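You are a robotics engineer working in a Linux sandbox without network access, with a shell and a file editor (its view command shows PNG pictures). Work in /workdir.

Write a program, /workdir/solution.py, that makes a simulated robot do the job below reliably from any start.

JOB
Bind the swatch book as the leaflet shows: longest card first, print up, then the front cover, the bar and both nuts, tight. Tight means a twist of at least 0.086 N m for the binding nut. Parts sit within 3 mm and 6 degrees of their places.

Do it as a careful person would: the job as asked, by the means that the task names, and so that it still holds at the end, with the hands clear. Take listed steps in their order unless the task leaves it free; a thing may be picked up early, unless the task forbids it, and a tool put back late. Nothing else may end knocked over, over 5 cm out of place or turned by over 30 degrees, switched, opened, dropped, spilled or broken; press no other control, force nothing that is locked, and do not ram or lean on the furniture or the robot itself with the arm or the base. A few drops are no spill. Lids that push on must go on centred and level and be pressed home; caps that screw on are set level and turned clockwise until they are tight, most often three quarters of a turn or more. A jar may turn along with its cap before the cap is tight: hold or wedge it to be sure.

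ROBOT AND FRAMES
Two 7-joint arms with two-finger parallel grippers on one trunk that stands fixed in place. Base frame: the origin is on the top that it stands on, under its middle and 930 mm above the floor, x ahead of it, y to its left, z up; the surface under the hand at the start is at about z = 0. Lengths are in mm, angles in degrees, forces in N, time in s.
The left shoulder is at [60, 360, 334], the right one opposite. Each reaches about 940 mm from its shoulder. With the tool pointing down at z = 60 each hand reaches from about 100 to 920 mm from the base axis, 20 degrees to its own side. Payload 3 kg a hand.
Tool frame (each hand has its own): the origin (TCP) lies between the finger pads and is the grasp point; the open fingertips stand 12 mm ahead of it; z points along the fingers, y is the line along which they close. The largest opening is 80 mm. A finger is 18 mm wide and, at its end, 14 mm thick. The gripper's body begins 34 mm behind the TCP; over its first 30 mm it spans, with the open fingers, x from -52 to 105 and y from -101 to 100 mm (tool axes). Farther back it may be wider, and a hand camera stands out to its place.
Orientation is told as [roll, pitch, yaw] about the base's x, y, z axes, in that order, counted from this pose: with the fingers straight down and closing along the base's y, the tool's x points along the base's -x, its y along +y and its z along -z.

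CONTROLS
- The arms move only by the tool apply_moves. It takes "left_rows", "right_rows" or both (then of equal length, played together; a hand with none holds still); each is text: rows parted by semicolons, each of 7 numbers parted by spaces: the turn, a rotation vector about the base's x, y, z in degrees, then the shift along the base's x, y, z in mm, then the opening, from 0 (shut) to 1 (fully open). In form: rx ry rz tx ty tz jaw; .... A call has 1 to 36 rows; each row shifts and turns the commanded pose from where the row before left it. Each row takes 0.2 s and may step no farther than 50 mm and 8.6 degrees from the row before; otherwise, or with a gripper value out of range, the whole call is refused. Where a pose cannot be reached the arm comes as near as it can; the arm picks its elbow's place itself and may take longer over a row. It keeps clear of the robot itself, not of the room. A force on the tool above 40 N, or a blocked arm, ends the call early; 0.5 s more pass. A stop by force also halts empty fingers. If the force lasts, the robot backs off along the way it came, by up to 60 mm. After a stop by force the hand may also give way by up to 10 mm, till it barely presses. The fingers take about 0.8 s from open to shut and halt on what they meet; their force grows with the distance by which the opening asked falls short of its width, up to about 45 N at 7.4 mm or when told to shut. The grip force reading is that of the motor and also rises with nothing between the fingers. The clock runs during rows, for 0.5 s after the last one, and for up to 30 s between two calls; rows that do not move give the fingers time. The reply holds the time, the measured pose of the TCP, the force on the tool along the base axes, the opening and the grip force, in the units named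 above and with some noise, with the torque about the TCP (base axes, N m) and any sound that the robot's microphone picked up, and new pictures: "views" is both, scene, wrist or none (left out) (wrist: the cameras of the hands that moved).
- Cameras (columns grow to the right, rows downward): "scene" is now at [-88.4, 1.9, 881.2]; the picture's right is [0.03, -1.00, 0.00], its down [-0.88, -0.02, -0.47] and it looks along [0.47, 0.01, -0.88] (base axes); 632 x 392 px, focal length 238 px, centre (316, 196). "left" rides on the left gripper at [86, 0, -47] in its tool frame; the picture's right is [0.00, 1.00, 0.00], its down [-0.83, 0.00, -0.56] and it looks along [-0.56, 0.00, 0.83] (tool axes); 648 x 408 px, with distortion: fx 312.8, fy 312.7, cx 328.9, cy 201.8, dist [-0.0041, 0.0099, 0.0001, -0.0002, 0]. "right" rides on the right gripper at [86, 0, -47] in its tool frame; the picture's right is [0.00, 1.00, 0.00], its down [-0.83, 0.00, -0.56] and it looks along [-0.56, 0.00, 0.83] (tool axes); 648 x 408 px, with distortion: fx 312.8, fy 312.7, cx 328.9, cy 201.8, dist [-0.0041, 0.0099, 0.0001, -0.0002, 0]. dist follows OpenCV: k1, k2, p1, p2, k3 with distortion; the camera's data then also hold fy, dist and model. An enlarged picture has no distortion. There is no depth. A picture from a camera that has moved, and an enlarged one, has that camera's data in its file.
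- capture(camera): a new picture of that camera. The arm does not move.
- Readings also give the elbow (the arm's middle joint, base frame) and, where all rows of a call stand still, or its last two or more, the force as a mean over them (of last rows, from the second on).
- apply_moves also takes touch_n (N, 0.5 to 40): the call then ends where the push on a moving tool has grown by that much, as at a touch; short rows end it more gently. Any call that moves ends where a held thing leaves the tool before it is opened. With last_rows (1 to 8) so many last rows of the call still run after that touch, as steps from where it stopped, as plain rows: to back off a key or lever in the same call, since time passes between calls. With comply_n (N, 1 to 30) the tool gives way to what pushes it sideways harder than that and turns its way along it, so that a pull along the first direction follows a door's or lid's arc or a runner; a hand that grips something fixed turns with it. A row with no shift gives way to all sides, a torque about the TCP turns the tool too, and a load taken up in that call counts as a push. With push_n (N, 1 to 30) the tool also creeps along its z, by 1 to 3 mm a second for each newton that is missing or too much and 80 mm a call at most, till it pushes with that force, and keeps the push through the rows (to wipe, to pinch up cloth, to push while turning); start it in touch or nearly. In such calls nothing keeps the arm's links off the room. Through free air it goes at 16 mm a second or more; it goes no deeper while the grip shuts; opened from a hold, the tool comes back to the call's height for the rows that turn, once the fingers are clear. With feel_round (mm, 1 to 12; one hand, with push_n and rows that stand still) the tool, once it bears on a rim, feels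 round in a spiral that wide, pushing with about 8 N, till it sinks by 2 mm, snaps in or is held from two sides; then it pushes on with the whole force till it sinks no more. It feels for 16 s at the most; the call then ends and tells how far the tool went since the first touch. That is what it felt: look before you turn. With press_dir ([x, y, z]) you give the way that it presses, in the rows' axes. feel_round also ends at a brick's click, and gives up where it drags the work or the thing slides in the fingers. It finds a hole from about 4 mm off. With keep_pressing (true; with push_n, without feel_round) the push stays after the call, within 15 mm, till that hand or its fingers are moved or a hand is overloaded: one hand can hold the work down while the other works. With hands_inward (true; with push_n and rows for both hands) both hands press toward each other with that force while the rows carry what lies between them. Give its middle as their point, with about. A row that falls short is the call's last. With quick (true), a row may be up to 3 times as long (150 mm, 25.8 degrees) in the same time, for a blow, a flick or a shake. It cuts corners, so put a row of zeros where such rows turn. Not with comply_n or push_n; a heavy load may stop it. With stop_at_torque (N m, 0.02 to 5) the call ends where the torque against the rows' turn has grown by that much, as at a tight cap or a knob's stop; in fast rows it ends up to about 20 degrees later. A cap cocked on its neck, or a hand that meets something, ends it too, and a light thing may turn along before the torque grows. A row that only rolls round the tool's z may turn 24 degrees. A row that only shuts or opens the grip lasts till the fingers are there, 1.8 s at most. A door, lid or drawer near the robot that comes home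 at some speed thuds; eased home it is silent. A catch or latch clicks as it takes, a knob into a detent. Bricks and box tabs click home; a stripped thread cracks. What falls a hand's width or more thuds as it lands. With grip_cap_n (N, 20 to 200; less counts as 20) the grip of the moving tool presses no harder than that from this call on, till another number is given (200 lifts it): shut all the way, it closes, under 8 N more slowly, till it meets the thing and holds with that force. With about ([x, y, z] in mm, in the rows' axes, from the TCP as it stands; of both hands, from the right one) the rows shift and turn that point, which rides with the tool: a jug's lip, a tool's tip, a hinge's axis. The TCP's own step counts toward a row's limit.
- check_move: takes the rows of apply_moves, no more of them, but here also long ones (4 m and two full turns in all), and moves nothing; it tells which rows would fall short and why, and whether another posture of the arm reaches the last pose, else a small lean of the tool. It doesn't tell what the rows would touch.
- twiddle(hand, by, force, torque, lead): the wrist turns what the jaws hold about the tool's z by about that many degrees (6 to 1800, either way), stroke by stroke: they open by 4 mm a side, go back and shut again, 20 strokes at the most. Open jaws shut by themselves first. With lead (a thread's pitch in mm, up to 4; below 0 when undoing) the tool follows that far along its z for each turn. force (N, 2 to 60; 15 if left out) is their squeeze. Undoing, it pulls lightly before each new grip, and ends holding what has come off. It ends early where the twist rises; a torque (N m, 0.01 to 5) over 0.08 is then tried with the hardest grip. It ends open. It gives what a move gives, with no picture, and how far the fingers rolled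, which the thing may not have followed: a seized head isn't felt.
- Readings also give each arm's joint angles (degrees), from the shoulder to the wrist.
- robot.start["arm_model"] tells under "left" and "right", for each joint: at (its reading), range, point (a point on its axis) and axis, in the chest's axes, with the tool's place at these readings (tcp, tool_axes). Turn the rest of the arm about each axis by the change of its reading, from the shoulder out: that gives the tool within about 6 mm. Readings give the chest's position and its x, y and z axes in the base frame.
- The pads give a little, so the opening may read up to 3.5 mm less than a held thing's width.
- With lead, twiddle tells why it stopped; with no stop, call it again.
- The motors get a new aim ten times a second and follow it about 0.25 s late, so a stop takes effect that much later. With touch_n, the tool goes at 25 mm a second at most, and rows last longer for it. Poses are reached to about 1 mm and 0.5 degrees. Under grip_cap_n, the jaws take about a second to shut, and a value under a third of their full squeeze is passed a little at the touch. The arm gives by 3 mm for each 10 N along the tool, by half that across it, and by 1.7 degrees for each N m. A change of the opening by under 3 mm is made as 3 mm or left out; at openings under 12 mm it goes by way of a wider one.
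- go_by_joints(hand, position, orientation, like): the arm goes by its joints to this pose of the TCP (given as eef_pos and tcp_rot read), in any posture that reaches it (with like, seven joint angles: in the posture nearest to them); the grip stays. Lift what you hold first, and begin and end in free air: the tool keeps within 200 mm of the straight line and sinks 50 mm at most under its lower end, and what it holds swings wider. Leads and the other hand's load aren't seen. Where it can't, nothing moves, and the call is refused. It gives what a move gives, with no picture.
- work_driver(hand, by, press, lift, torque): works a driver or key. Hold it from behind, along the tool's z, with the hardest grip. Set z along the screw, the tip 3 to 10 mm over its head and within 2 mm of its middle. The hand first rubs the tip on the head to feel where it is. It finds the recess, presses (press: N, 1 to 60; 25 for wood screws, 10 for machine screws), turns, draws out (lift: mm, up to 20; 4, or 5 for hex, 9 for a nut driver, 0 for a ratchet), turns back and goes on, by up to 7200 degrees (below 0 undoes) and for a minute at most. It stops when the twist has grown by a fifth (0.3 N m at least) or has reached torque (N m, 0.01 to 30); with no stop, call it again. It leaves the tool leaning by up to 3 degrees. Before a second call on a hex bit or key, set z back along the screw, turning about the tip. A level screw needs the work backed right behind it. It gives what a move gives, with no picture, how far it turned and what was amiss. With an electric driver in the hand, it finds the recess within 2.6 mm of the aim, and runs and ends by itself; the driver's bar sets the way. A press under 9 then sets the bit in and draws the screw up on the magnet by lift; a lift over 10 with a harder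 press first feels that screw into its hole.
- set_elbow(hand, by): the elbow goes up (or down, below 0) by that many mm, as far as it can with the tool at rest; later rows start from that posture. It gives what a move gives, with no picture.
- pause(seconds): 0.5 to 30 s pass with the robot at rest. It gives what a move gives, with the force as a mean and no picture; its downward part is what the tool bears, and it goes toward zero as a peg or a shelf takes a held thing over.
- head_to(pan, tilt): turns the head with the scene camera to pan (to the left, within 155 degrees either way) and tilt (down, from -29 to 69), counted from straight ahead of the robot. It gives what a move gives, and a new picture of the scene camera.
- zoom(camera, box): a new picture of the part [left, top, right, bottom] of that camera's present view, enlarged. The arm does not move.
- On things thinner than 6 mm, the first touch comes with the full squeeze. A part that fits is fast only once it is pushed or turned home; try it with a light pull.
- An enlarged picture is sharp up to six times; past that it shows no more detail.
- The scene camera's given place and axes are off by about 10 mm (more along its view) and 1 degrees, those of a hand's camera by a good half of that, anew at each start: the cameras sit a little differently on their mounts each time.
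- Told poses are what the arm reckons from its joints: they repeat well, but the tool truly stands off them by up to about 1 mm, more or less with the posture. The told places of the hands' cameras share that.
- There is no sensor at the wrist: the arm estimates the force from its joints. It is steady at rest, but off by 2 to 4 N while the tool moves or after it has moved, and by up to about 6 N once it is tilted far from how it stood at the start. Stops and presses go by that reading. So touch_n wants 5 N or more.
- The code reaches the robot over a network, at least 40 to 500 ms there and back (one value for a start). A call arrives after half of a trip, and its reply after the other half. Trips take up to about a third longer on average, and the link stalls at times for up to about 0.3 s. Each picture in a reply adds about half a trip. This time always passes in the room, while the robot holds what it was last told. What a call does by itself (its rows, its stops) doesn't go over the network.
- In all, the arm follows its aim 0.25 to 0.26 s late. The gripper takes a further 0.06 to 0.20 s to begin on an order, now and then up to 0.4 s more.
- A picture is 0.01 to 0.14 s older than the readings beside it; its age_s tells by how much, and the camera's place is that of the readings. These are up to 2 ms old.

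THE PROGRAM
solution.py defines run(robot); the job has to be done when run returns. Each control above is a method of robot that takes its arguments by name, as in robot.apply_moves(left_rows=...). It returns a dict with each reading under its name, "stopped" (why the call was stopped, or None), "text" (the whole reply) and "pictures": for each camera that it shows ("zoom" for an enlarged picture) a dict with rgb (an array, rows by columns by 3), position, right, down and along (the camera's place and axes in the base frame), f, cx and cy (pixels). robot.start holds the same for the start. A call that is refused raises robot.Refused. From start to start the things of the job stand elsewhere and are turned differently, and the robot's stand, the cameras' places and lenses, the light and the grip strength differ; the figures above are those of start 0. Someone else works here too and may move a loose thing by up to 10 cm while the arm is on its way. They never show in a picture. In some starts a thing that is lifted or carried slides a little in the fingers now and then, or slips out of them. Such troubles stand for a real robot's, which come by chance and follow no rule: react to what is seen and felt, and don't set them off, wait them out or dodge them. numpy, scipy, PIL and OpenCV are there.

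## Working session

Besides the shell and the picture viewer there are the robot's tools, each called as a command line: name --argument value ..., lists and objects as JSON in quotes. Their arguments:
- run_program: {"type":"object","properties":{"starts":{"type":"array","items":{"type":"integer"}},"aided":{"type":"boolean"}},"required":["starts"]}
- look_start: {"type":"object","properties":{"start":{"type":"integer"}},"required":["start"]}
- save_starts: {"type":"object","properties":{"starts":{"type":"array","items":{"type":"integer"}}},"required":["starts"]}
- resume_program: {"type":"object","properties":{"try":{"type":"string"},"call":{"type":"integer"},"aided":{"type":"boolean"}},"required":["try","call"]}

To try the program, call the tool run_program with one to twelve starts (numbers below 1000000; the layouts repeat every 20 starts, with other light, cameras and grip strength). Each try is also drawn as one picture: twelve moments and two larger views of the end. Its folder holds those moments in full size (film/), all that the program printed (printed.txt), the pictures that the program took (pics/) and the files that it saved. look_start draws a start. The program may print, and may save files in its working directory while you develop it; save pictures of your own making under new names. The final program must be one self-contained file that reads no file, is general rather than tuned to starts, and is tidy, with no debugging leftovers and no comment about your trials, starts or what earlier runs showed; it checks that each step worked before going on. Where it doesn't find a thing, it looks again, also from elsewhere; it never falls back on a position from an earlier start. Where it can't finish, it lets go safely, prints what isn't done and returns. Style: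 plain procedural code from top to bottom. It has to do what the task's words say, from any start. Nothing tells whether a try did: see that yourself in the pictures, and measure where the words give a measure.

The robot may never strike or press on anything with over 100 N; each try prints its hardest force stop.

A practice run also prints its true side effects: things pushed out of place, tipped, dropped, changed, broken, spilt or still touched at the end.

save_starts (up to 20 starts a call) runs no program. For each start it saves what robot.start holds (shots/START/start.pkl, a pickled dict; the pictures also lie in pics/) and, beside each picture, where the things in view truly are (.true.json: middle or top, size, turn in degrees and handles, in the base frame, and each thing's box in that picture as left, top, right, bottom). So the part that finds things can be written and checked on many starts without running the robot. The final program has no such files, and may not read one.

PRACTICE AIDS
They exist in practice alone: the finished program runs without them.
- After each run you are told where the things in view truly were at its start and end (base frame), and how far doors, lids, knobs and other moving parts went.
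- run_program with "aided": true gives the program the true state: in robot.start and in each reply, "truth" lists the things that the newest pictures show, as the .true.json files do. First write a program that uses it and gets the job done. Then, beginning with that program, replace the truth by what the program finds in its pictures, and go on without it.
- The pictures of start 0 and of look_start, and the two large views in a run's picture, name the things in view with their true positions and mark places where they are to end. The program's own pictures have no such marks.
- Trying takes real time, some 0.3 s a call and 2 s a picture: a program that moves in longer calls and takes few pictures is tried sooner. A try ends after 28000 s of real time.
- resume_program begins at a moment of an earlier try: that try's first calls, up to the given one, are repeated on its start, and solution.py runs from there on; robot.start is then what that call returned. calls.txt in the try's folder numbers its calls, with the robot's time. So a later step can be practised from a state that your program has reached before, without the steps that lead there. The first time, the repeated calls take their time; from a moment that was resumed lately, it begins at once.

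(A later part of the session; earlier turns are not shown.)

```bash
cd /workdir; ls; ls runs; ls dev; cat dev/lib1.py; cat solution.py | tail -60
```

```text
dev
pics
runs
shots
solution.py
start0
002_start7
003_start0
004_start0
005_start0
006_start0
007_start0
008_start0
009_start0
010_start0
011_start0
011_start15
011_start18
011_start5
011_start7
011_start9
lib0.py
lib1.py
mont.py
import numpy as np, cv2, pickle
from scipy.spatial.transform import Rotation as Rot
def rpy(a): return Rot.from_euler('xyz', a, degrees=True)
class S: pass
def init(robot):
    S.last=robot.start; S.cmd={}; S.jaw={'left':1.,'right':1.}
    for h in ('left','right'): sync(h)
def sync(h): S.cmd[h]=(np.array(S.last[h+'_eef_pos'],float), rpy(S.last[h+'_tcp_rot']))
def show(tag,h='right'):
    L=S.last
    print(f"{L['time_s']:6.1f} {tag} ->", L[h+'_eef_pos'], L[h+'_tcp_rot'], 'F',L[h+'_force'],'T',L[h+'_wrist_torque'], 'w',L[h+'_grip_width'], L[h+'_gripper_force'], L['stopped'], [l for l in L['text'].split('\n') if ':' not in l or 'sound' in l or 'hear' in l])
def goto(robot, hand, p, r=None, jaw=None, views=None, step=45., still=0, **kw):
    p0,r0=S.cmd[hand]; r1=r0 if r is None else rpy(r)
    if jaw is not None: S.jaw[hand]=jaw
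    dp=np.array(p,float)-p0; dr=(r1*r0.inv()).as_rotvec(degrees=True)
    n=max(1,int(np.ceil(max(np.linalg.norm(dp)/step,np.linalg.norm(dr)/8))))
    rows=[' '.join(f'{v:.4f}' for v in list(dr/n)+list(dp/n)+[S.jaw[hand]])]*n+[f'0 0 0 0 0 0 {S.jaw[hand]}']*still
    a={hand+'_rows':';'.join(rows)}
    if views: a['views']=views
    S.last=robot.apply_moves(**a,**kw)
    S.cmd[hand]=(np.array(p,float),r1)
    if S.last['stopped']: sync(hand)
    show(f'{hand} {np.round(p,1).tolist()} {r}',hand)
    return S.last
def grip(robot,hand,jaw,**kw):
    return goto(robot,hand,S.cmd[hand][0],jaw=jaw,**kw)
def truth(*names):
    for t in S.last.get('truth',[]):
        if any(n in t['name'] for n in names): print('     truth',{k:v for k,v in t.items() if k not in('box','size')})
def proj(pic, P):
    d = np.array(P, float)-pic['position']
    return np.array([pic['cx']+pic['f']*(d@pic['right'])/(d@pic['along']), pic['cy']+pic['f']*(d@pic['down'])/(d@pic['along'])])
def zoom_at(robot, hand, P, k=4):
    u,v = proj(S.last['pictures'][hand], P)
    w,h=648/k,408/k
    l=min(max(u-w/2,0),648-w); t=min(max(v-h/2,0),408-h)
    return robot.zoom(camera=hand, box=[int(l),int(t),int(l+w),int(t+h)])
def rel(robot, hand, rows, **kw):
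    S.last = robot.apply_moves(**{hand+'_rows': ';'.join(' '.join(f'{v:.4f}' for v in list(r)+[S.jaw[hand]]) for r in rows)}, **kw)
    p,r=S.cmd[hand]
    for q in rows:
        p=p+np.array(q[3:6]); r=Rot.from_rotvec(q[:3],degrees=True)*r
    S.cmd[hand]=(p,r)
    if S.last['stopped'] or 'push_n' in kw: sync(hand)
    show(f'rel {len(rows)} {kw}',hand)
def extra():
    std=('left_','right_','chest','head pan','time_s','right joints','left joints')
    print('    TEXT',[l for l in S.last['text'].split('\n') if not l.startswith(std)], [k for k in S.last if not k.startswith(std)])
def show(tag,h='right'):
    L=S.last
    print(f"{L['time_s']:6.1f} {tag} ->", L[h+'_eef_pos'], L[h+'_tcp_rot'], 'F',L[h+'_force'],'T',L[h+'_wrist_torque'], 'w',L[h+'_grip_width'], L[h+'_gripper_force'], L['stopped'], [l for l in L['text'].split('\n') if ':' not in l or 'sound' in l or 'hear' in l])
def goto(robot, hand, p, r=None, jaw=None, views=None, step=45., still=0, **kw):
    p0,r0=S.cmd[hand]; r1=r0 if r is None else rpy(r)
    if jaw is not None: S.jaw[hand]=jaw
    dp=np.array(p,float)-p0; dr=(r1*r0.inv()).as_rotvec(degrees=True)
    n=max(1,int(np.ceil(max(np.linalg.norm(dp)/step,np.linalg.norm(dr)/8))))
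    rows=[' '.join(f'{v:.4f}' for v in list(dr/n)+list(dp/n)+[S.jaw[hand]])]*n+[f'0 0 0 0 0 0 {S.jaw[hand]}']*still
    a={hand+'_rows':';'.join(rows)}
    if views: a['views']=views
    S.last=robot.apply_moves(**a,**kw)
    S.cmd[hand]=(np.array(p,float),r1)
    if S.last['stopped']: sync(hand)
    show(f'{hand} {np.round(p,1).tolist()} {r}',hand)
    return S.last
def grip(robot,hand,jaw,**kw):
    return goto(robot,hand,S.cmd[hand][0],jaw=jaw,**kw)
def truth(*names):
    for t in S.last.get('truth',[]):
        if any(n in t['name'] for n in names): print('     truth',{k:v for k,v in t.items() if k not in('box','size')})
def proj(pic, P):
    d = np.array(P, float)-pic['position']
    return np.array([pic['cx']+pic['f']*(d@pic['right'])/(d@pic['along']), pic['cy']+pic['f']*(d@pic['down'])/(d@pic['along'])])
def zoom_at(robot, hand, P, k=4):
    u,v = proj(S.last['pictures'][hand], P)
    w,h=648/k,408/k
    l=min(max(u-w/2,0),648-w); t=min(max(v-h/2,0),408-h)
    return robot.zoom(camera=hand, box=[int(l),int(t),int(l+w),int(t+h)])
def rel(robot, hand, rows, **kw):
    S.last = robot.apply_moves(**{hand+'_rows': ';'.join(' '.join(f'{v:.4f}' for v in list(r)+[S.jaw[hand]]) for r in rows)}, **kw)
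    p,r=S.cmd[hand]
    for q in rows:
        p=p+np.array(q[3:6]); r=Rot.from_rotvec(q[:3],degrees=True)*r
    S.cmd[hand]=(p,r)
    if S.last['stopped'] or 'push_n' in kw: sync(hand)
    show(f'rel {len(rows)} {kw}',hand)
def extra():
    std=('left_','right_','chest','head pan','time_s','right joints','left joints')
    print('    TEXT',[l for l in S.last['text'].split('\n') if not l.startswith(std)], [k for k in S.last if not k.startswith(std)])
def run(robot):
    init(robot); H='right'
    x,y,_=[t for t in robot.start['truth'] if t['name']=='back cover'][0]['centre']
    log=[]
    def keep(tag):
        L=S.last
        log.append(dict(tag=tag,pic=L['pictures'][H],pos=L[H+'_eef_pos'],rot=L[H+'_tcp_rot'],joints=L[H+'_joint angles'],truth=L['truth'],width=L[H+'_grip_width']))
    def roll(a,tag):
        n=int(np.ceil(abs(a)/24)); rel(robot,H,[[0,0,a/n,0,0,0]]*n+[[0]*6],views='wrist'); keep(tag)
    goto(robot,'left',[420,y+430,350])
    goto(robot,H,[x+130,y,300],(0,-0,0),views='both',still=1); keep('survey')
    scene=S.last['pictures']['scene']
    goto(robot,H,[x+55,y,110],(0,0,0),views='wrist',still=1); keep('y0')
    roll(90,'y90'); roll(90,'y180')
    goto(robot,H,[x+10,y,100],(0,20,180),views='wrist',still=1); keep('y180lean')
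    goto(robot,H,[x+55,y,110],(0,0,180))
    roll(-240,'y-60')
    goto(robot,H,[x+75,y,100],(0,25,0),views='wrist',still=1); keep('y0lean')
    goto(robot,H,[x+165,y,85],(0,0,0),views='wrist',still=1); keep('nuts')
    pickle.dump(dict(log=log,scene=scene,start=robot.start),open('log.pkl','wb'))
```

```bash
cd /workdir; ls runs/011_start0 runs/011_start0/pics; cat shots/0/pics/000_scene.true.json | head -c 5000; ls shots/0/pics
```

```text
runs/011_start0:
calls.txt
film
film.png
log.pkl
pics
printed.txt
solution.py

runs/011_start0/pics:
000_left.json
000_left.png
000_right.json
000_right.png
000_scene.json
000_scene.png
002_right.json
002_right.png
002_scene.json
002_scene.png
003_right.json
003_right.png
004_right.json
004_right.png
005_right.json
005_right.png
007_right.json
007_right.png
009_right.json
009_right.png
011_right.json
011_right.png
012_right.json
012_right.png
{"time_s": 0.0, "things": [{"name": "back cover", "centre": [325.0, 5.0, 34.0], "size": [54.0, 170.0, 46.0], "yaw": -90.0, "tilt": 0, "foot_top_z": [11.0, 58.0], "box": [314, 184, 329, 226]}, {"name": "red sample card", "centre": [435.0, -107.0, 21.0], "size": [48.0, 160.0, 3.0], "yaw": -90.0, "tilt": 0, "foot_top_z": [19.0, 22.0], "box": [343, 166, 356, 199]}, {"name": "blue sample card", "centre": [310.0, 195.0, 21.0], "size": [48.0, 150.0, 3.0], "yaw": -90.0, "tilt": 0, "foot_top_z": [19.0, 22.0], "box": [265, 190, 282, 225]}, {"name": "green sample card", "centre": [305.0, -185.0, 21.0], "size": [48.0, 140.0, 3.0], "yaw": -90.0, "tilt": 0, "foot_top_z": [19.0, 22.0], "box": [363, 195, 378, 228]}, {"name": "white sample card", "centre": [450.0, 117.0, 21.0], "size": [48.0, 130.0, 3.0], "yaw": -90.0, "tilt": 0, "foot_top_z": [19.0, 22.0], "box": [289, 164, 303, 191]}, {"name": "purple sample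 card", "centre": [295.0, 117.0, 21.0], "size": [48.0, 120.0, 3.0], "yaw": -90.0, "tilt": 0, "foot_top_z": [19.0, 22.0], "box": [286, 197, 300, 225]}, {"name": "orange sample card", "centre": [460.0, -185.0, 21.0], "size": [48.0, 110.0, 3.0], "yaw": -90.0, "tilt": 0, "foot_top_z": [19.0, 22.0], "box": [362, 166, 375, 189]}, {"name": "yellow sample card", "centre": [465.0, 195.0, 21.0], "size": [48.0, 100.0, 3.0], "yaw": -90.0, "tilt": 0, "foot_top_z": [19.0, 22.0], "box": [271, 164, 285, 184]}, {"name": "front cover", "centre": [280.0, -107.0, 21.0], "size": [48.0, 90.0, 3.0], "yaw": -90.0, "tilt": 0, "foot_top_z": [19.0, 22.0], "box": [344, 205, 357, 227]}, {"name": "binding bar", "centre": [450.0, 5.0, 15.0], "size": [22.0, 72.0, 8.0], "yaw": 0.0, "tilt": 0, "foot_top_z": [11.0, 19.0], "box": [314, 176, 331, 181]}, {"name": "binding nut", "centre": [505.0, 33.0, 17.0], "size": [20.0, 20.0, 12.0], "yaw": -90.0, "tilt": 0, "foot_top_z": [11.0, 23.0]}, {"name": "binding nut", "centre": [488.0, -5.0, 17.0], "size": [20.0, 20.0, 12.0], "yaw": 88.0, "tilt": 0, "foot_top_z": [11.0, 23.0]}, {"name": "sponge", "centre": [510.0, -310.0, 16.0], "corners": [[465.0, -280.0, 29.0], [465.0, -340.0, 3.0], [555.0, -340.0, 3.0], [555.0, -280.0, 3.0]], "top_z": 32.0, "box": [387, 157, 406, 180]}, {"name": "printed sheet", "centre": [555.0, 509.0, 113.0], "corners": [[359.0, 702.0, 113.0], [452.0, 255.0, 113.0], [750.0, 316.0, 113.0], [658.0, 764.0, 113.0]], "top_z": 113.0, "own_corners": [[750.0, 316.0, 113.0], [658.0, 764.0, 113.0], [359.0, 702.0, 113.0], [452.0, 255.0, 113.0]], "lies_open": 1.0, "box": [140, 110, 259, 180]}, {"name": "outsize tag pack", "centre": [390.0, -300.0, 18.0], "size": [92.0, 39.0, 36.0], "yaw": 174.0, "tilt": 0, "foot_top_z": [0.0, 36.0], "box": [391, 180, 404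, 205]}, {"name": "printed sheet", "centre": [555.0, 513.0, 114.0], "corners": [[361.0, 707.0, 114.0], [450.0, 259.0, 114.0], [749.0, 318.0, 114.0], [660.0, 766.0, 114.0]], "top_z": 114.0, "own_corners": [[749.0, 318.0, 114.0], [660.0, 766.0, 114.0], [361.0, 707.0, 114.0], [450.0, 259.0, 114.0]], "lies_open": 1.0, "box": [147, 108, 258, 179]}]}000_left.json
000_left.png
000_left.true.json
000_right.json
000_right.png
000_right.true.json
000_scene.json
000_scene.png
000_scene.true.json
```

```bash
cd /workdir; for s in 0 7 18; do python3 dev/mont.py /tmp/m$s.png 3 1 runs/011_start$s/pics/002_scene.png runs/011_start$s/pics/002_right.png runs/011_start$s/pics/003_right.png runs/011_start$s/pics/004_right.png runs/011_start$s/pics/005_right.png runs/011_start$s/pics/007_right.png runs/011_start$s/pics/009_right.png runs/011_start$s/pics/011_right.png runs/011_start$s/pics/012_right.png; done; cat dev/mont.py
```

```text
import sys,cv2,numpy as np
def mont(files,out,cols=2,scale=1.0,rot=False):
    ims=[cv2.imread(f) for f in files]
    h=max(i.shape[0] for i in ims); w=max(i.shape[1] for i in ims)
    t=[]
    for f,i in zip(files,ims):
        if rot: i=cv2.rotate(i,cv2.ROTATE_180)
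        c=np.zeros((h,w,3),np.uint8); c[:i.shape[0],:i.shape[1]]=i
        c=cv2.resize(c,None,fx=scale,fy=scale,interpolation=cv2.INTER_CUBIC if scale>1 else cv2.INTER_AREA)
        cv2.putText(c,f.split('/')[-1][:-4],(4,14),0,0.5,(0,255,255),1)
        t.append(c)
    while len(t)%cols: t.append(np.zeros_like(t[0]))
    cv2.imwrite(out,np.vstack([np.hstack(t[i:i+cols]) for i in range(0,len(t),cols)]))
if __name__=='__main__':
    mont(sys.argv[4:],sys.argv[1],int(sys.argv[2]),float(sys.argv[3]))
```

View /tmp/m0.png

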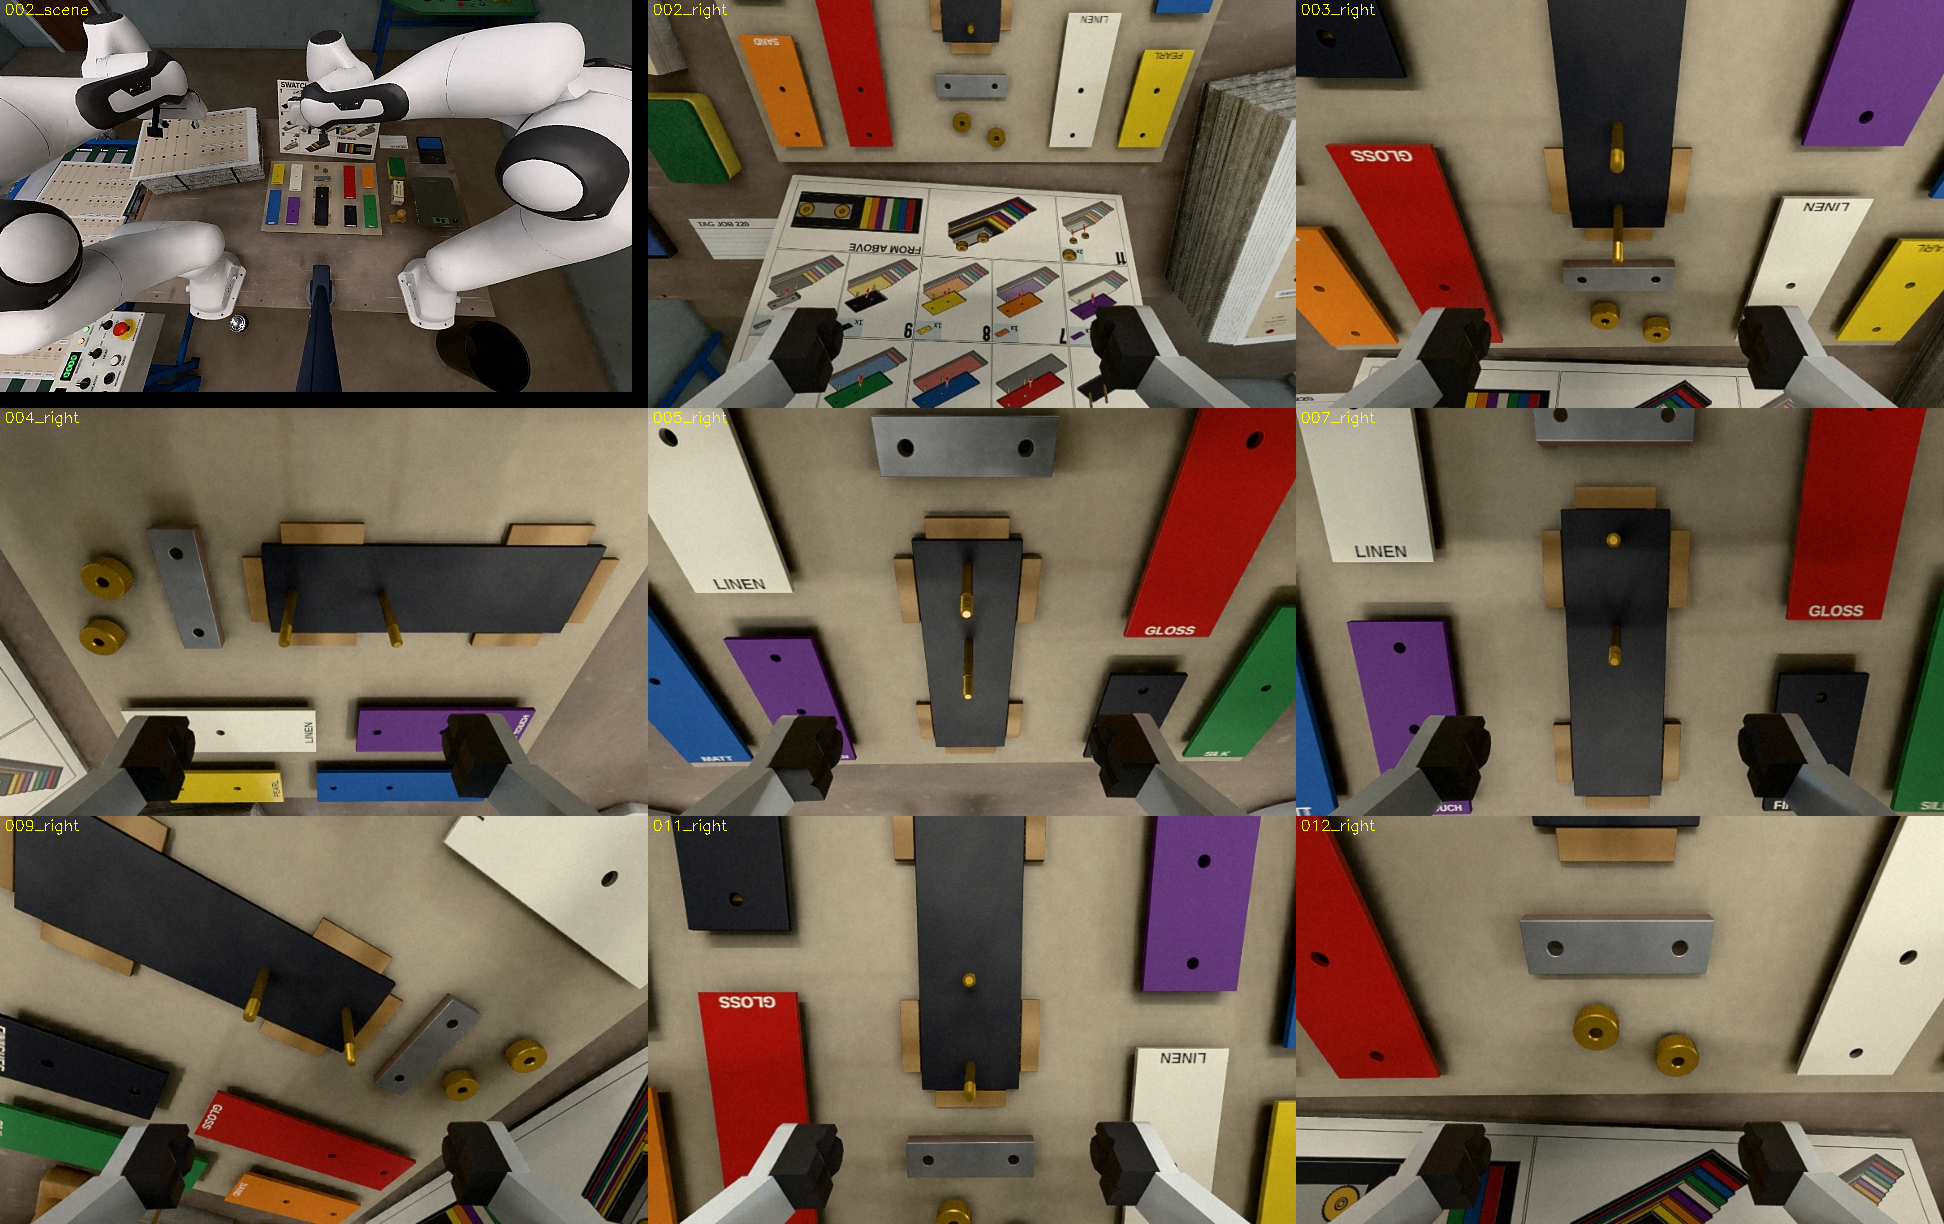

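View /tmp/m18.png

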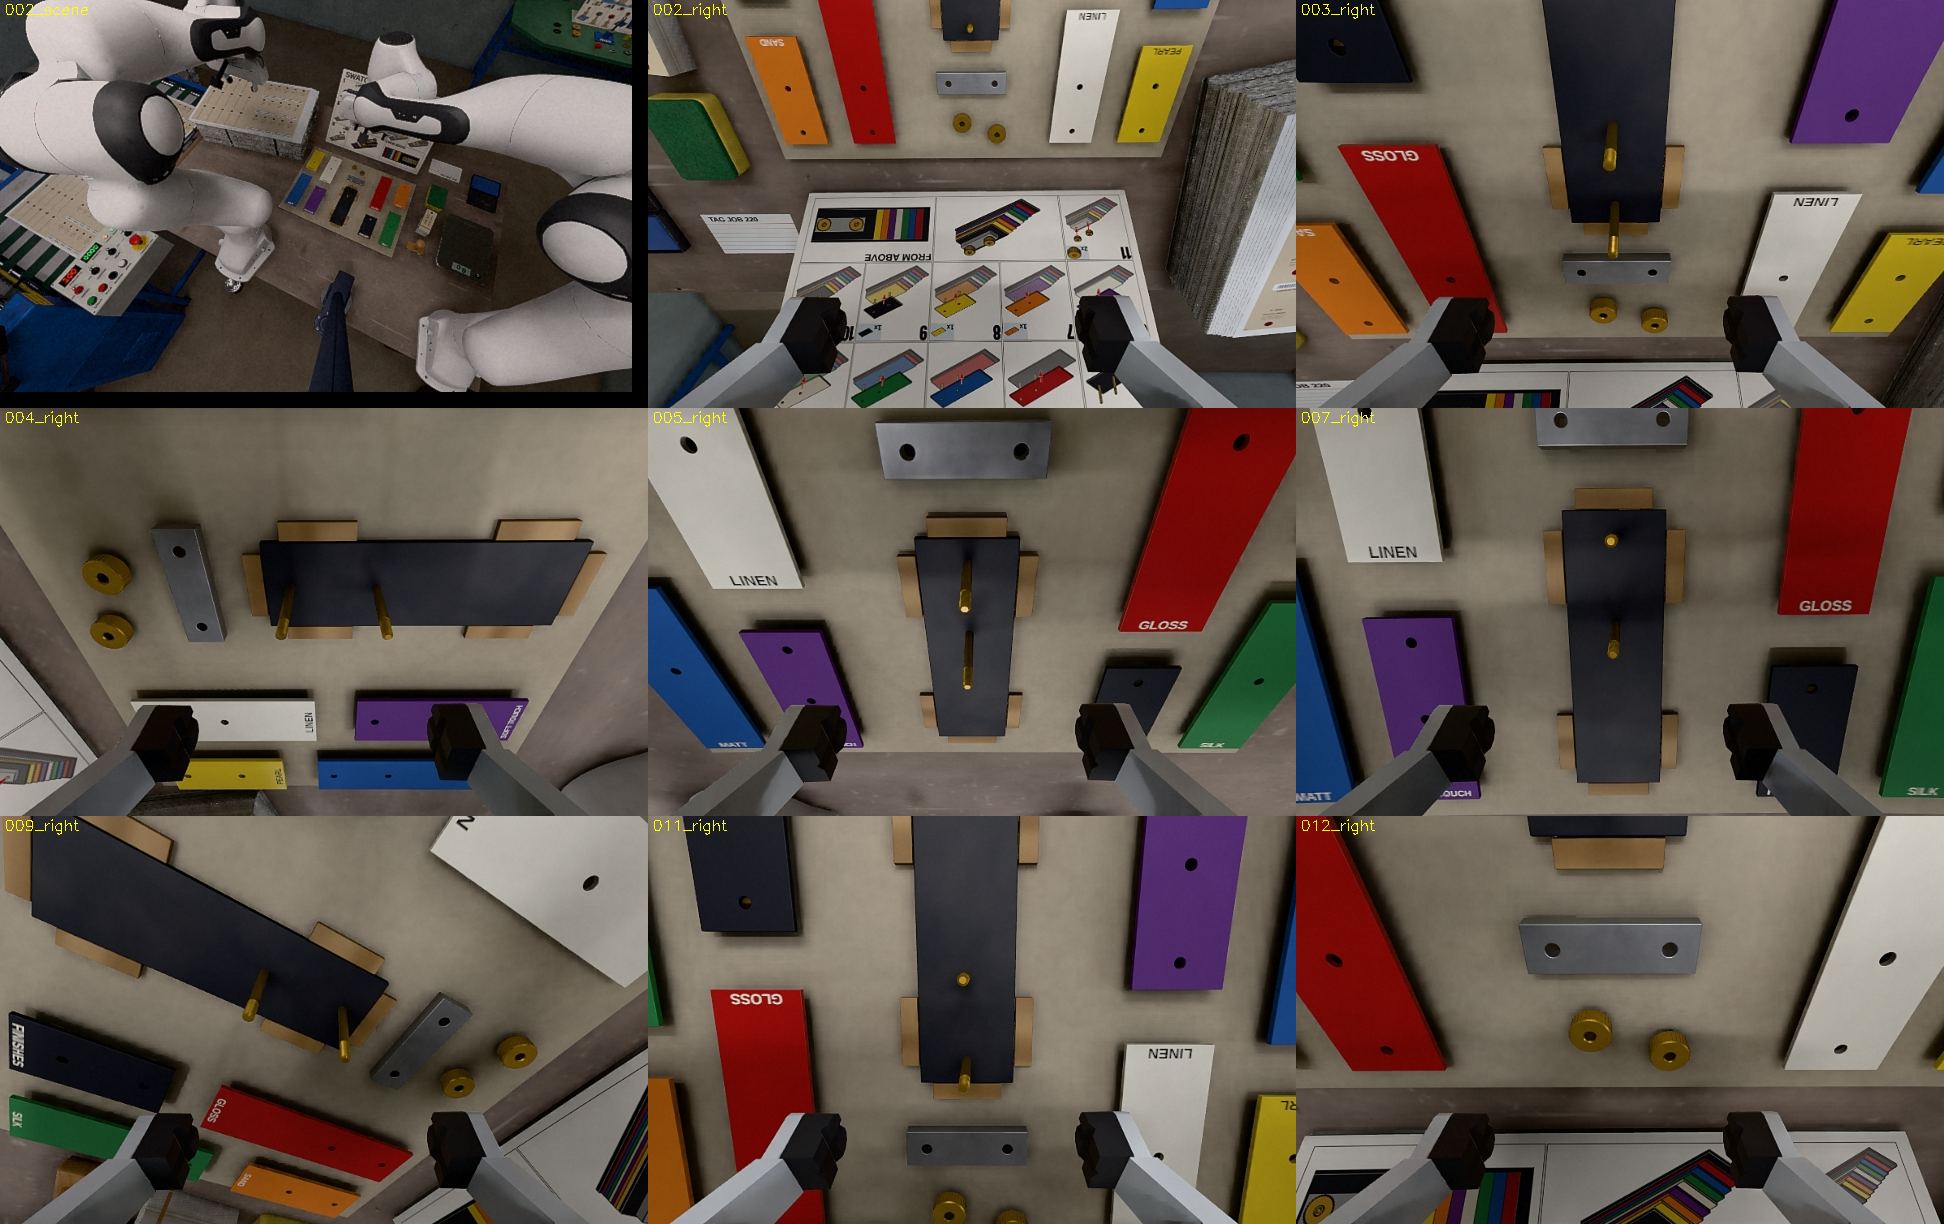

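```bash
cd /workdir; cat > /tmp/a.py <<'E'
import pickle,numpy as np
from scipy.spatial.transform import Rotation as Rot
np.set_printoptions(precision=3,suppress=True,linewidth=200)
R0=np.diag([-1,1,-1.])
for s in (0,5,7,9,15,18):
    d=pickle.load(open(f'runs/011_start{s}/log.pkl','rb'))
    print(s,{k:v for k,v in d['log'][0]['pic'].items() if k not in('rgb','position','right','down','along')})
    for e in d['log'][:3]:
        R=Rot.from_euler('xyz',e['rot'],degrees=True).as_matrix()@R0
        p=e['pic']
        print('  ',e['tag'],e['pos'],e['rot'],R.T@(np.array(p['position'])-e['pos']),R.T@p['right'],R.T@p['along'])
print(type(p['position']),p['position'],p['right'])
print(d['scene'].keys(), {k:v for k,v in d['scene'].items() if k!='rgb'})
for s in range(20):
    st=pickle.load(open(f'shots/{s}/start.pkl','rb'))
    p=st['pictures']['right']; q=st['pictures']['scene']
    print(s,round(p['f'],1),round(p['cx'],1),round(p['cy'],1),p['rgb'].shape,p.get('dist'),'scene',round(q['f']),q['rgb'].shape,st['head pan, tilt'],st['left_eef_pos'],st['right_eef_pos'])
E
python3 /tmp/a.py
```

```text
0 {'f': 312.8, 'cx': 328.9, 'cy': 201.8, 'fy': 312.7, 'dist': array([-0.004,  0.01 ,  0.   , -0.   ,  0.   ]), 'model': 'radial', 'age_s': 0.046}
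   survey [454.6, 5.7, 299.6] [0.0, 0.0, 0.1] [ 86.699   0.551 -47.   ] [0.001 1.    0.001] [-0.562 -0.001  0.827]
   y0 [379.5, 5.1, 109.6] [0.0, 0.0, 0.1] [ 86.799   0.451 -47.4  ] [0. 1. 0.] [-0.563  0.     0.826]
   y90 [380.0, 5.2, 109.2] [-0.2, 0.0, 90.2] [ 84.896   1.03  -47.604] [ 0.001  1.    -0.   ] [-0.562  0.001  0.828]
5 {'f': 312.8, 'cx': 328.9, 'cy': 201.8, 'fy': 312.7, 'dist': array([-0.004,  0.01 ,  0.   , -0.   ,  0.   ]), 'model': 'radial', 'age_s': 0.038}
   survey [454.4, -44.8, 300.1] [0.1, 0.0, 0.0] [ 85.1     1.482 -47.097] [0.001 1.    0.002] [-0.563 -0.002  0.827]
   y0 [379.2, -45.0, 109.7] [0.0, 0.0, 0.0] [ 85.3   0.9 -47.1] [0.    1.    0.001] [-0.563 -0.001  0.827]
   y90 [379.4, -45.0, 109.5] [0.0, 0.0, 90.1] [ 84.701  -0.652 -47.2  ] [ 0.001  1.    -0.   ] [-0.561  0.001  0.828]
7 {'f': 312.8, 'cx': 328.9, 'cy': 201.8, 'fy': 312.7, 'dist': array([-0.004,  0.01 ,  0.   , -0.   ,  0.   ]), 'model': 'radial', 'age_s': 0.096}
   survey [454.2, 4.8, 299.9] [-0.1, 0.0, 0.0] [ 86.9    -0.282 -46.7  ] [-0.     1.    -0.002] [-0.563  0.001  0.826]
   y0 [379.1, 4.9, 109.8] [0.0, -0.1, 0.0] [ 86.918  -0.2   -46.952] [-0.     1.    -0.001] [-0.562  0.001  0.827]
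   y90 [379.7, 4.9, 109.8] [-0.1, 0.1, 90.0] [ 86.182   1.318 -47.152] [-0.  1. -0.] [-0.563  0.     0.826]
9 {'f': 312.8, 'cx': 328.9, 'cy': 201.8, 'fy': 312.7, 'dist': array([-0.004,  0.01 ,  0.   , -0.   ,  0.   ]), 'model': 'radial', 'age_s': 0.049}
   survey [405.0, 55.5, 300.0] [0.0, 0.0, 0.0] [ 84.3  -0.6 -46.6] [-0.     1.     0.001] [-0.564 -0.001  0.826]
   y0 [330.1, 55.0, 110.0] [0.0, 0.0, 0.0] [ 84.7  -0.4 -46.5] [-0.     1.     0.001] [-0.563 -0.001  0.826]
   y90 [330.3, 54.7, 109.6] [-0.1, 0.0, 90.0] [ 86.     -0.881 -46.199] [-0.  1. -0.] [-0.562 -0.     0.827]
15 {'f': 312.8, 'cx': 328.9, 'cy': 201.8, 'fy': 312.7, 'dist': array([-0.004,  0.01 ,  0.   , -0.   ,  0.   ]), 'model': 'radial', 'age_s': 0.1}
   survey [454.5, -94.6, 299.8] [0.0, 0.0, 0.0] [ 86.4   0.8 -47.2] [0.001 1.    0.   ] [-0.563  0.     0.826]
   y0 [379.0, -95.0, 110.0] [0.0, 0.0, 0.0] [ 86.6   0.9 -46.9] [0.002 1.    0.001] [-0.563  0.001  0.826]
   y90 [379.7, -94.9, 109.5] [0.2, 0.0, 90.3] [ 84.798   0.71  -47.498] [0.001 1.    0.002] [-0.561 -0.001  0.828]
18 {'f': 312.8, 'cx': 328.9, 'cy': 201.8, 'fy': 312.7, 'dist': array([-0.004,  0.01 ,  0.   , -0.   ,  0.   ]), 'model': 'radial', 'age_s': 0.024}
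   survey [454.9, 104.8, 300.0] [-0.1, 0.0, -0.1] [ 86.002   0.968 -46.902] [ 0.002  1.    -0.002] [-0.562  0.002  0.827]
   y0 [380.2, 105.0, 110.1] [0.0, 0.0, -0.1] [ 86.002   0.95  -46.8  ] [ 0.002  1.    -0.   ] [-0.562  0.001  0.827]
   y90 [380.0, 105.2, 110.3] [-0.2, 0.1, 89.9] [ 84.982   0.088 -46.852] [ 0.002  1.    -0.   ] [-0.563  0.001  0.826]
<class 'numpy.ndarray'> [379.6  20.3 157.3] [-1.    -0.    -0.003]
dict_keys(['position', 'right', 'down', 'along', 'f', 'cx', 'cy', 'age_s', 'rgb']) {'position': array([-96.1,  29.4, 880. ]), 'right': array([ 0.418, -0.908,  0.   ]), 'down': array([-0.808, -0.372, -0.458]), 'along': array([ 0.416,  0.191, -0.889]), 'f': 247.3, 'cx': 316.0, 'cy': 196.0, 'age_s': 0.04}
0 312.8 328.9 201.8 (408, 648, 3) [-0.004  0.01   0.    -0.     0.   ] scene 238 (392, 632, 3) [1.6, 61.8] [552.2, 236.0, 295.9] [531.2, -275.4, 315.1]
1 312.8 328.9 201.8 (408, 648, 3) [-0.004  0.01   0.    -0.     0.   ] scene 310 (392, 632, 3) [-9.4, 61.8] [551.1, 156.2, 314.3] [485.1, -274.4, 296.6]
2 312.8 328.9 201.8 (408, 648, 3) [-0.004  0.01   0.    -0.     0.   ] scene 276 (392, 632, 3) [13.1, 64.0] [633.0, 279.2, 246.0] [663.7, -208.8, 338.6]
3 312.8 328.9 201.8 (408, 648, 3) [-0.004  0.01   0.    -0.     0.   ] scene 271 (392, 632, 3) [-6.5, 61.7] [623.0, 220.5, 315.0] [609.6, -205.5, 247.4]
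4 312.8 328.9 201.8 (408, 648, 3) [-0.004  0.01   0.    -0.     0.   ] scene 306 (392, 632, 3) [0.1, 62.2] [549.6, 385.6, 280.0] [582.8, -176.7, 351.6]
5 312.8 328.9 201.8 (408, 648, 3) [-0.004  0.01   0.    -0.     0.   ] scene 251 (392, 632, 3) [-7.0, 60.5] [573.7, 133.2, 296.4] [477.1, -293.8, 274.3]
6 312.8 328.9 201.8 (408, 648, 3) [-0.004  0.01   0.    -0.     0.   ] scene 310 (392, 632, 3) [-9.3, 63.6] [470.8, 252.8, 298.6] [516.0, -184.9, 339.0]
7 312.8 328.9 201.8 (408, 648, 3) [-0.004  0.01   0.    -0.     0.   ] scene 306 (392, 632, 3) [-1.3, 62.3] [546.8, 192.4, 291.5] [559.1, -244.8, 255.0]
8 312.8 328.9 201.8 (408, 648, 3) [-0.004  0.01   0.    -0.     0.   ] scene 285 (392, 632, 3) [3.2, 62.3] [638.4, 247.7, 278.0] [583.3, -250.0, 315.4]
9 312.8 328.9 201.8 (408, 648, 3) [-0.004  0.01   0.    -0.     0.   ] scene 270 (392, 632, 3) [12.2, 61.0] [546.8, 390.5, 293.7] [536.1, -102.6, 260.8]
10 312.8 328.9 201.8 (408, 648, 3) [-0.004  0.01   0.    -0.     0.   ] scene 260 (392, 632, 3) [4.4, 60.9] [481.2, 185.8, 346.2] [588.8, -188.9, 319.2]
11 312.8 328.9 201.8 (408, 648, 3) [-0.004  0.01   0.    -0.     0.   ] scene 287 (392, 632, 3) [-12.6, 61.5] [607.6, 147.2, 251.2] [486.0, -362.5, 246.4]
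12 312.8 328.9 201.8 (408, 648, 3) [-0.004  0.01   0.    -0.     0.   ] scene 295 (392, 632, 3) [-20.3, 63.1] [644.1, 102.7, 270.2] [484.4, -309.5, 320.3]
13 312.8 328.9 201.8 (408, 648, 3) [-0.004  0.01   0.    -0.     0.   ] scene 293 (392, 632, 3) [8.8, 61.2] [608.6, 262.8, 253.1] [483.5, -240.2, 341.2]
14 312.8 328.9 201.8 (408, 648, 3) [-0.004  0.01   0.    -0.     0.   ] scene 296 (392, 632, 3) [10.1, 63.4] [639.3, 278.3, 313.4] [612.9, -325.3, 288.9]
15 312.8 328.9 201.8 (408, 648, 3) [-0.004  0.01   0.    -0.     0.   ] scene 294 (392, 632, 3) [-11.9, 62.4] [659.7, 128.9, 287.3] [458.0, -414.9, 349.5]
16 312.8 328.9 201.8 (408, 648, 3) [-0.004  0.01   0.    -0.     0.   ] scene 291 (392, 632, 3) [2.1, 62.1] [538.5, 200.3, 270.2] [553.2, -288.3, 310.2]
17 312.8 328.9 201.8 (408, 648, 3) [-0.004  0.01   0.    -0.     0.   ] scene 292 (392, 632, 3) [-9.4, 62.8] [521.5, 203.4, 256.5] [459.7, -245.9, 346.4]
18 312.8 328.9 201.8 (408, 648, 3) [-0.004  0.01   0.    -0.     0.   ] scene 247 (392, 632, 3) [24.7, 62.7] [474.6, 296.9, 279.9] [564.2, -48.3, 283.6]
19 312.8 328.9 201.8 (408, 648, 3) [-0.004  0.01   0.    -0.     0.   ] scene 262 (392, 632, 3) [-17.6, 61.1] [468.7, 219.4, 301.4] [493.3, -263.5, 254.7]
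```

```bash
cd /workdir; cat > /tmp/a.py <<'E'
import pickle,numpy as np
from scipy.spatial.transform import Rotation as Rot
np.set_printoptions(precision=2,suppress=True,linewidth=200)
R0=np.diag([-1,1,-1.])
for s in (0,5,7,9,15,18):
    d=pickle.load(open(f'runs/011_start{s}/log.pkl','rb'))
    st=d['start']
    L=[dict(tag='start',pos=st['right_eef_pos'],rot=st['right_tcp_rot'],pic=st['pictures']['right'])]+d['log']
    print(s)
    for e in L:
        R=Rot.from_euler('xyz',e['rot'],degrees=True).as_matrix()@R0
        p=e['pic']
        C=np.array([p['right'],p['down'],p['along']]).T
        a=np.radians(34.2)
        M=np.array([[0,1,0],[-np.cos(a),0,-np.sin(a)],[-np.sin(a),0,np.cos(a)]]).T
        print('  ',e['tag'].ljust(9),np.array(p['position'])-e['pos']-R@[86,0,-47],Rot.from_matrix(C@(R@M).T).as_rotvec(degrees=True))
E
python3 /tmp/a.py
```

```text
0
   start     [-0.5   0.65  0.  ] [-0.06 -0.05  0.  ]
   survey    [-0.7   0.55  0.  ] [-0.07 -0.03  0.04]
   y0        [-0.8   0.45  0.4 ] [-0.01 -0.06  0.02]
   y90       [-1.04  1.1   0.6 ] [-0.04  0.01  0.07]
   y180      [-1.02  0.45 -0.05] [-0.03 -0.03  0.07]
   y180lean  [-1.24  0.77 -0.08] [-0.03 -0.01  0.07]
   y-60      [-0.76  0.4   0.2 ] [-0.06  0.01  0.07]
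   y0lean    [-0.72  0.92 -0.04] [-0.02 -0.04 -0.01]
   nuts      [-0.66  0.48  0.1 ] [-0.07 -0.08  0.07]
5
   start     [0.78 1.18 0.05] [-0.11  0.    0.02]
   survey    [0.9  1.48 0.1 ] [-0.13 -0.05  0.03]
   y0        [0.7 0.9 0.1] [-0.07 -0.06  0.02]
   y90       [0.65 1.3  0.2 ] [-0.08  0.02  0.07]
   y180      [0.35 1.17 0.25] [-0.1  -0.    0.07]
   y180lean  [0.26 0.96 0.42] [-0.12 -0.04 -0.03]
   y-60      [0.43 1.08 0.3 ] [-0.15 -0.08  0.01]
   y0lean    [0.9  1.1  0.06] [-0.06 -0.04  0.05]
   nuts      [ 0.38  0.97 -0.25] [-0.07 -0.04 -0.  ]
7
   start     [-1.  -0.3 -0.1] [ 0.03 -0.05 -0.02]
   survey    [-0.9  -0.28 -0.3 ] [ 0.09 -0.06 -0.02]
   y0        [-0.92 -0.2  -0.05] [ 0.07  0.03 -0.01]
   y90       [-1.32 -0.18  0.15] [ 0.07  0.03 -0.02]
   y180      [-1.43 -0.36  0.1 ] [0.02 0.06 0.02]
   y180lean  [-1.57 -0.37 -0.17] [0.06 0.02 0.  ]
   y-60      [-0.72 -0.57  0.15] [0.07 0.   0.02]
   y0lean    [-0.76 -0.32  0.06] [ 0.06  0.03 -0.03]
   nuts      [-0.94 -0.26  0.4 ] [ 0.03 -0.01 -0.04]
9
   start     [ 1.8 -0.5 -0.5] [-0.02 -0.08 -0.01]
   survey    [ 1.7 -0.6 -0.4] [-0.06 -0.1  -0.  ]
   y0        [ 1.3 -0.4 -0.5] [-0.03 -0.08 -0.01]
   y90       [ 0.88 -0.   -0.8 ] [ 0.03  0.   -0.01]
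   y180      [ 0.18 -0.4  -0.75] [-0.06  0.01  0.04]
   y180lean  [ 0.66 -0.41 -0.88] [-0.01 -0.01  0.01]
   y-60      [ 1.57 -1.13 -0.65] [-0.02 -0.1   0.05]
   y0lean    [ 1.44 -0.48 -0.74] [-0.03 -0.11  0.02]
   nuts      [ 2.   -0.83 -0.6 ] [-0.04 -0.07  0.06]
15
   start     [-0.5  1.   0.1] [-0.02 -0.07  0.06]
   survey    [-0.4  0.8  0.2] [-0.02 -0.07  0.07]
   y0        [-0.6  0.9 -0.1] [-0.04 -0.07  0.12]
   y90       [-0.71  1.2   0.5 ] [-0.05 -0.1   0.05]
   y180      [-0.72  0.99  0.35] [ 0.02 -0.06  0.05]
   y180lean  [-0.98  1.05 -0.3 ] [ 0.03 -0.01  0.1 ]
   y-60      [-0.36  0.77  0.  ] [-0.   -0.04  0.05]
   y0lean    [ 0.04  0.88 -0.04] [-0.05 -0.09  0.08]
   nuts      [-0.48  1.04  0.15] [ 0.01 -0.08  0.03]
18
   start     [-0.    0.85  0.2 ] [0.03 0.02 0.1 ]
   survey    [-0.    0.97 -0.1 ] [0.09 0.01 0.12]
   y0        [-0.    0.95 -0.2 ] [ 0.02 -0.    0.11]
   y90       [-0.09  1.02 -0.15] [0.09 0.03 0.1 ]
   y180      [-0.42  1.    0.05] [0.04 0.1  0.11]
   y180lean  [-0.41  1.14  0.21] [0.   0.02 0.11]
   y-60      [-0.08  0.59  0.15] [-0.   -0.03  0.1 ]
   y0lean    [-0.02  0.62  0.16] [0.09 0.02 0.11]
   nuts      [-0.1   0.75  0.2 ] [ 0.02 -0.03  0.08]
```

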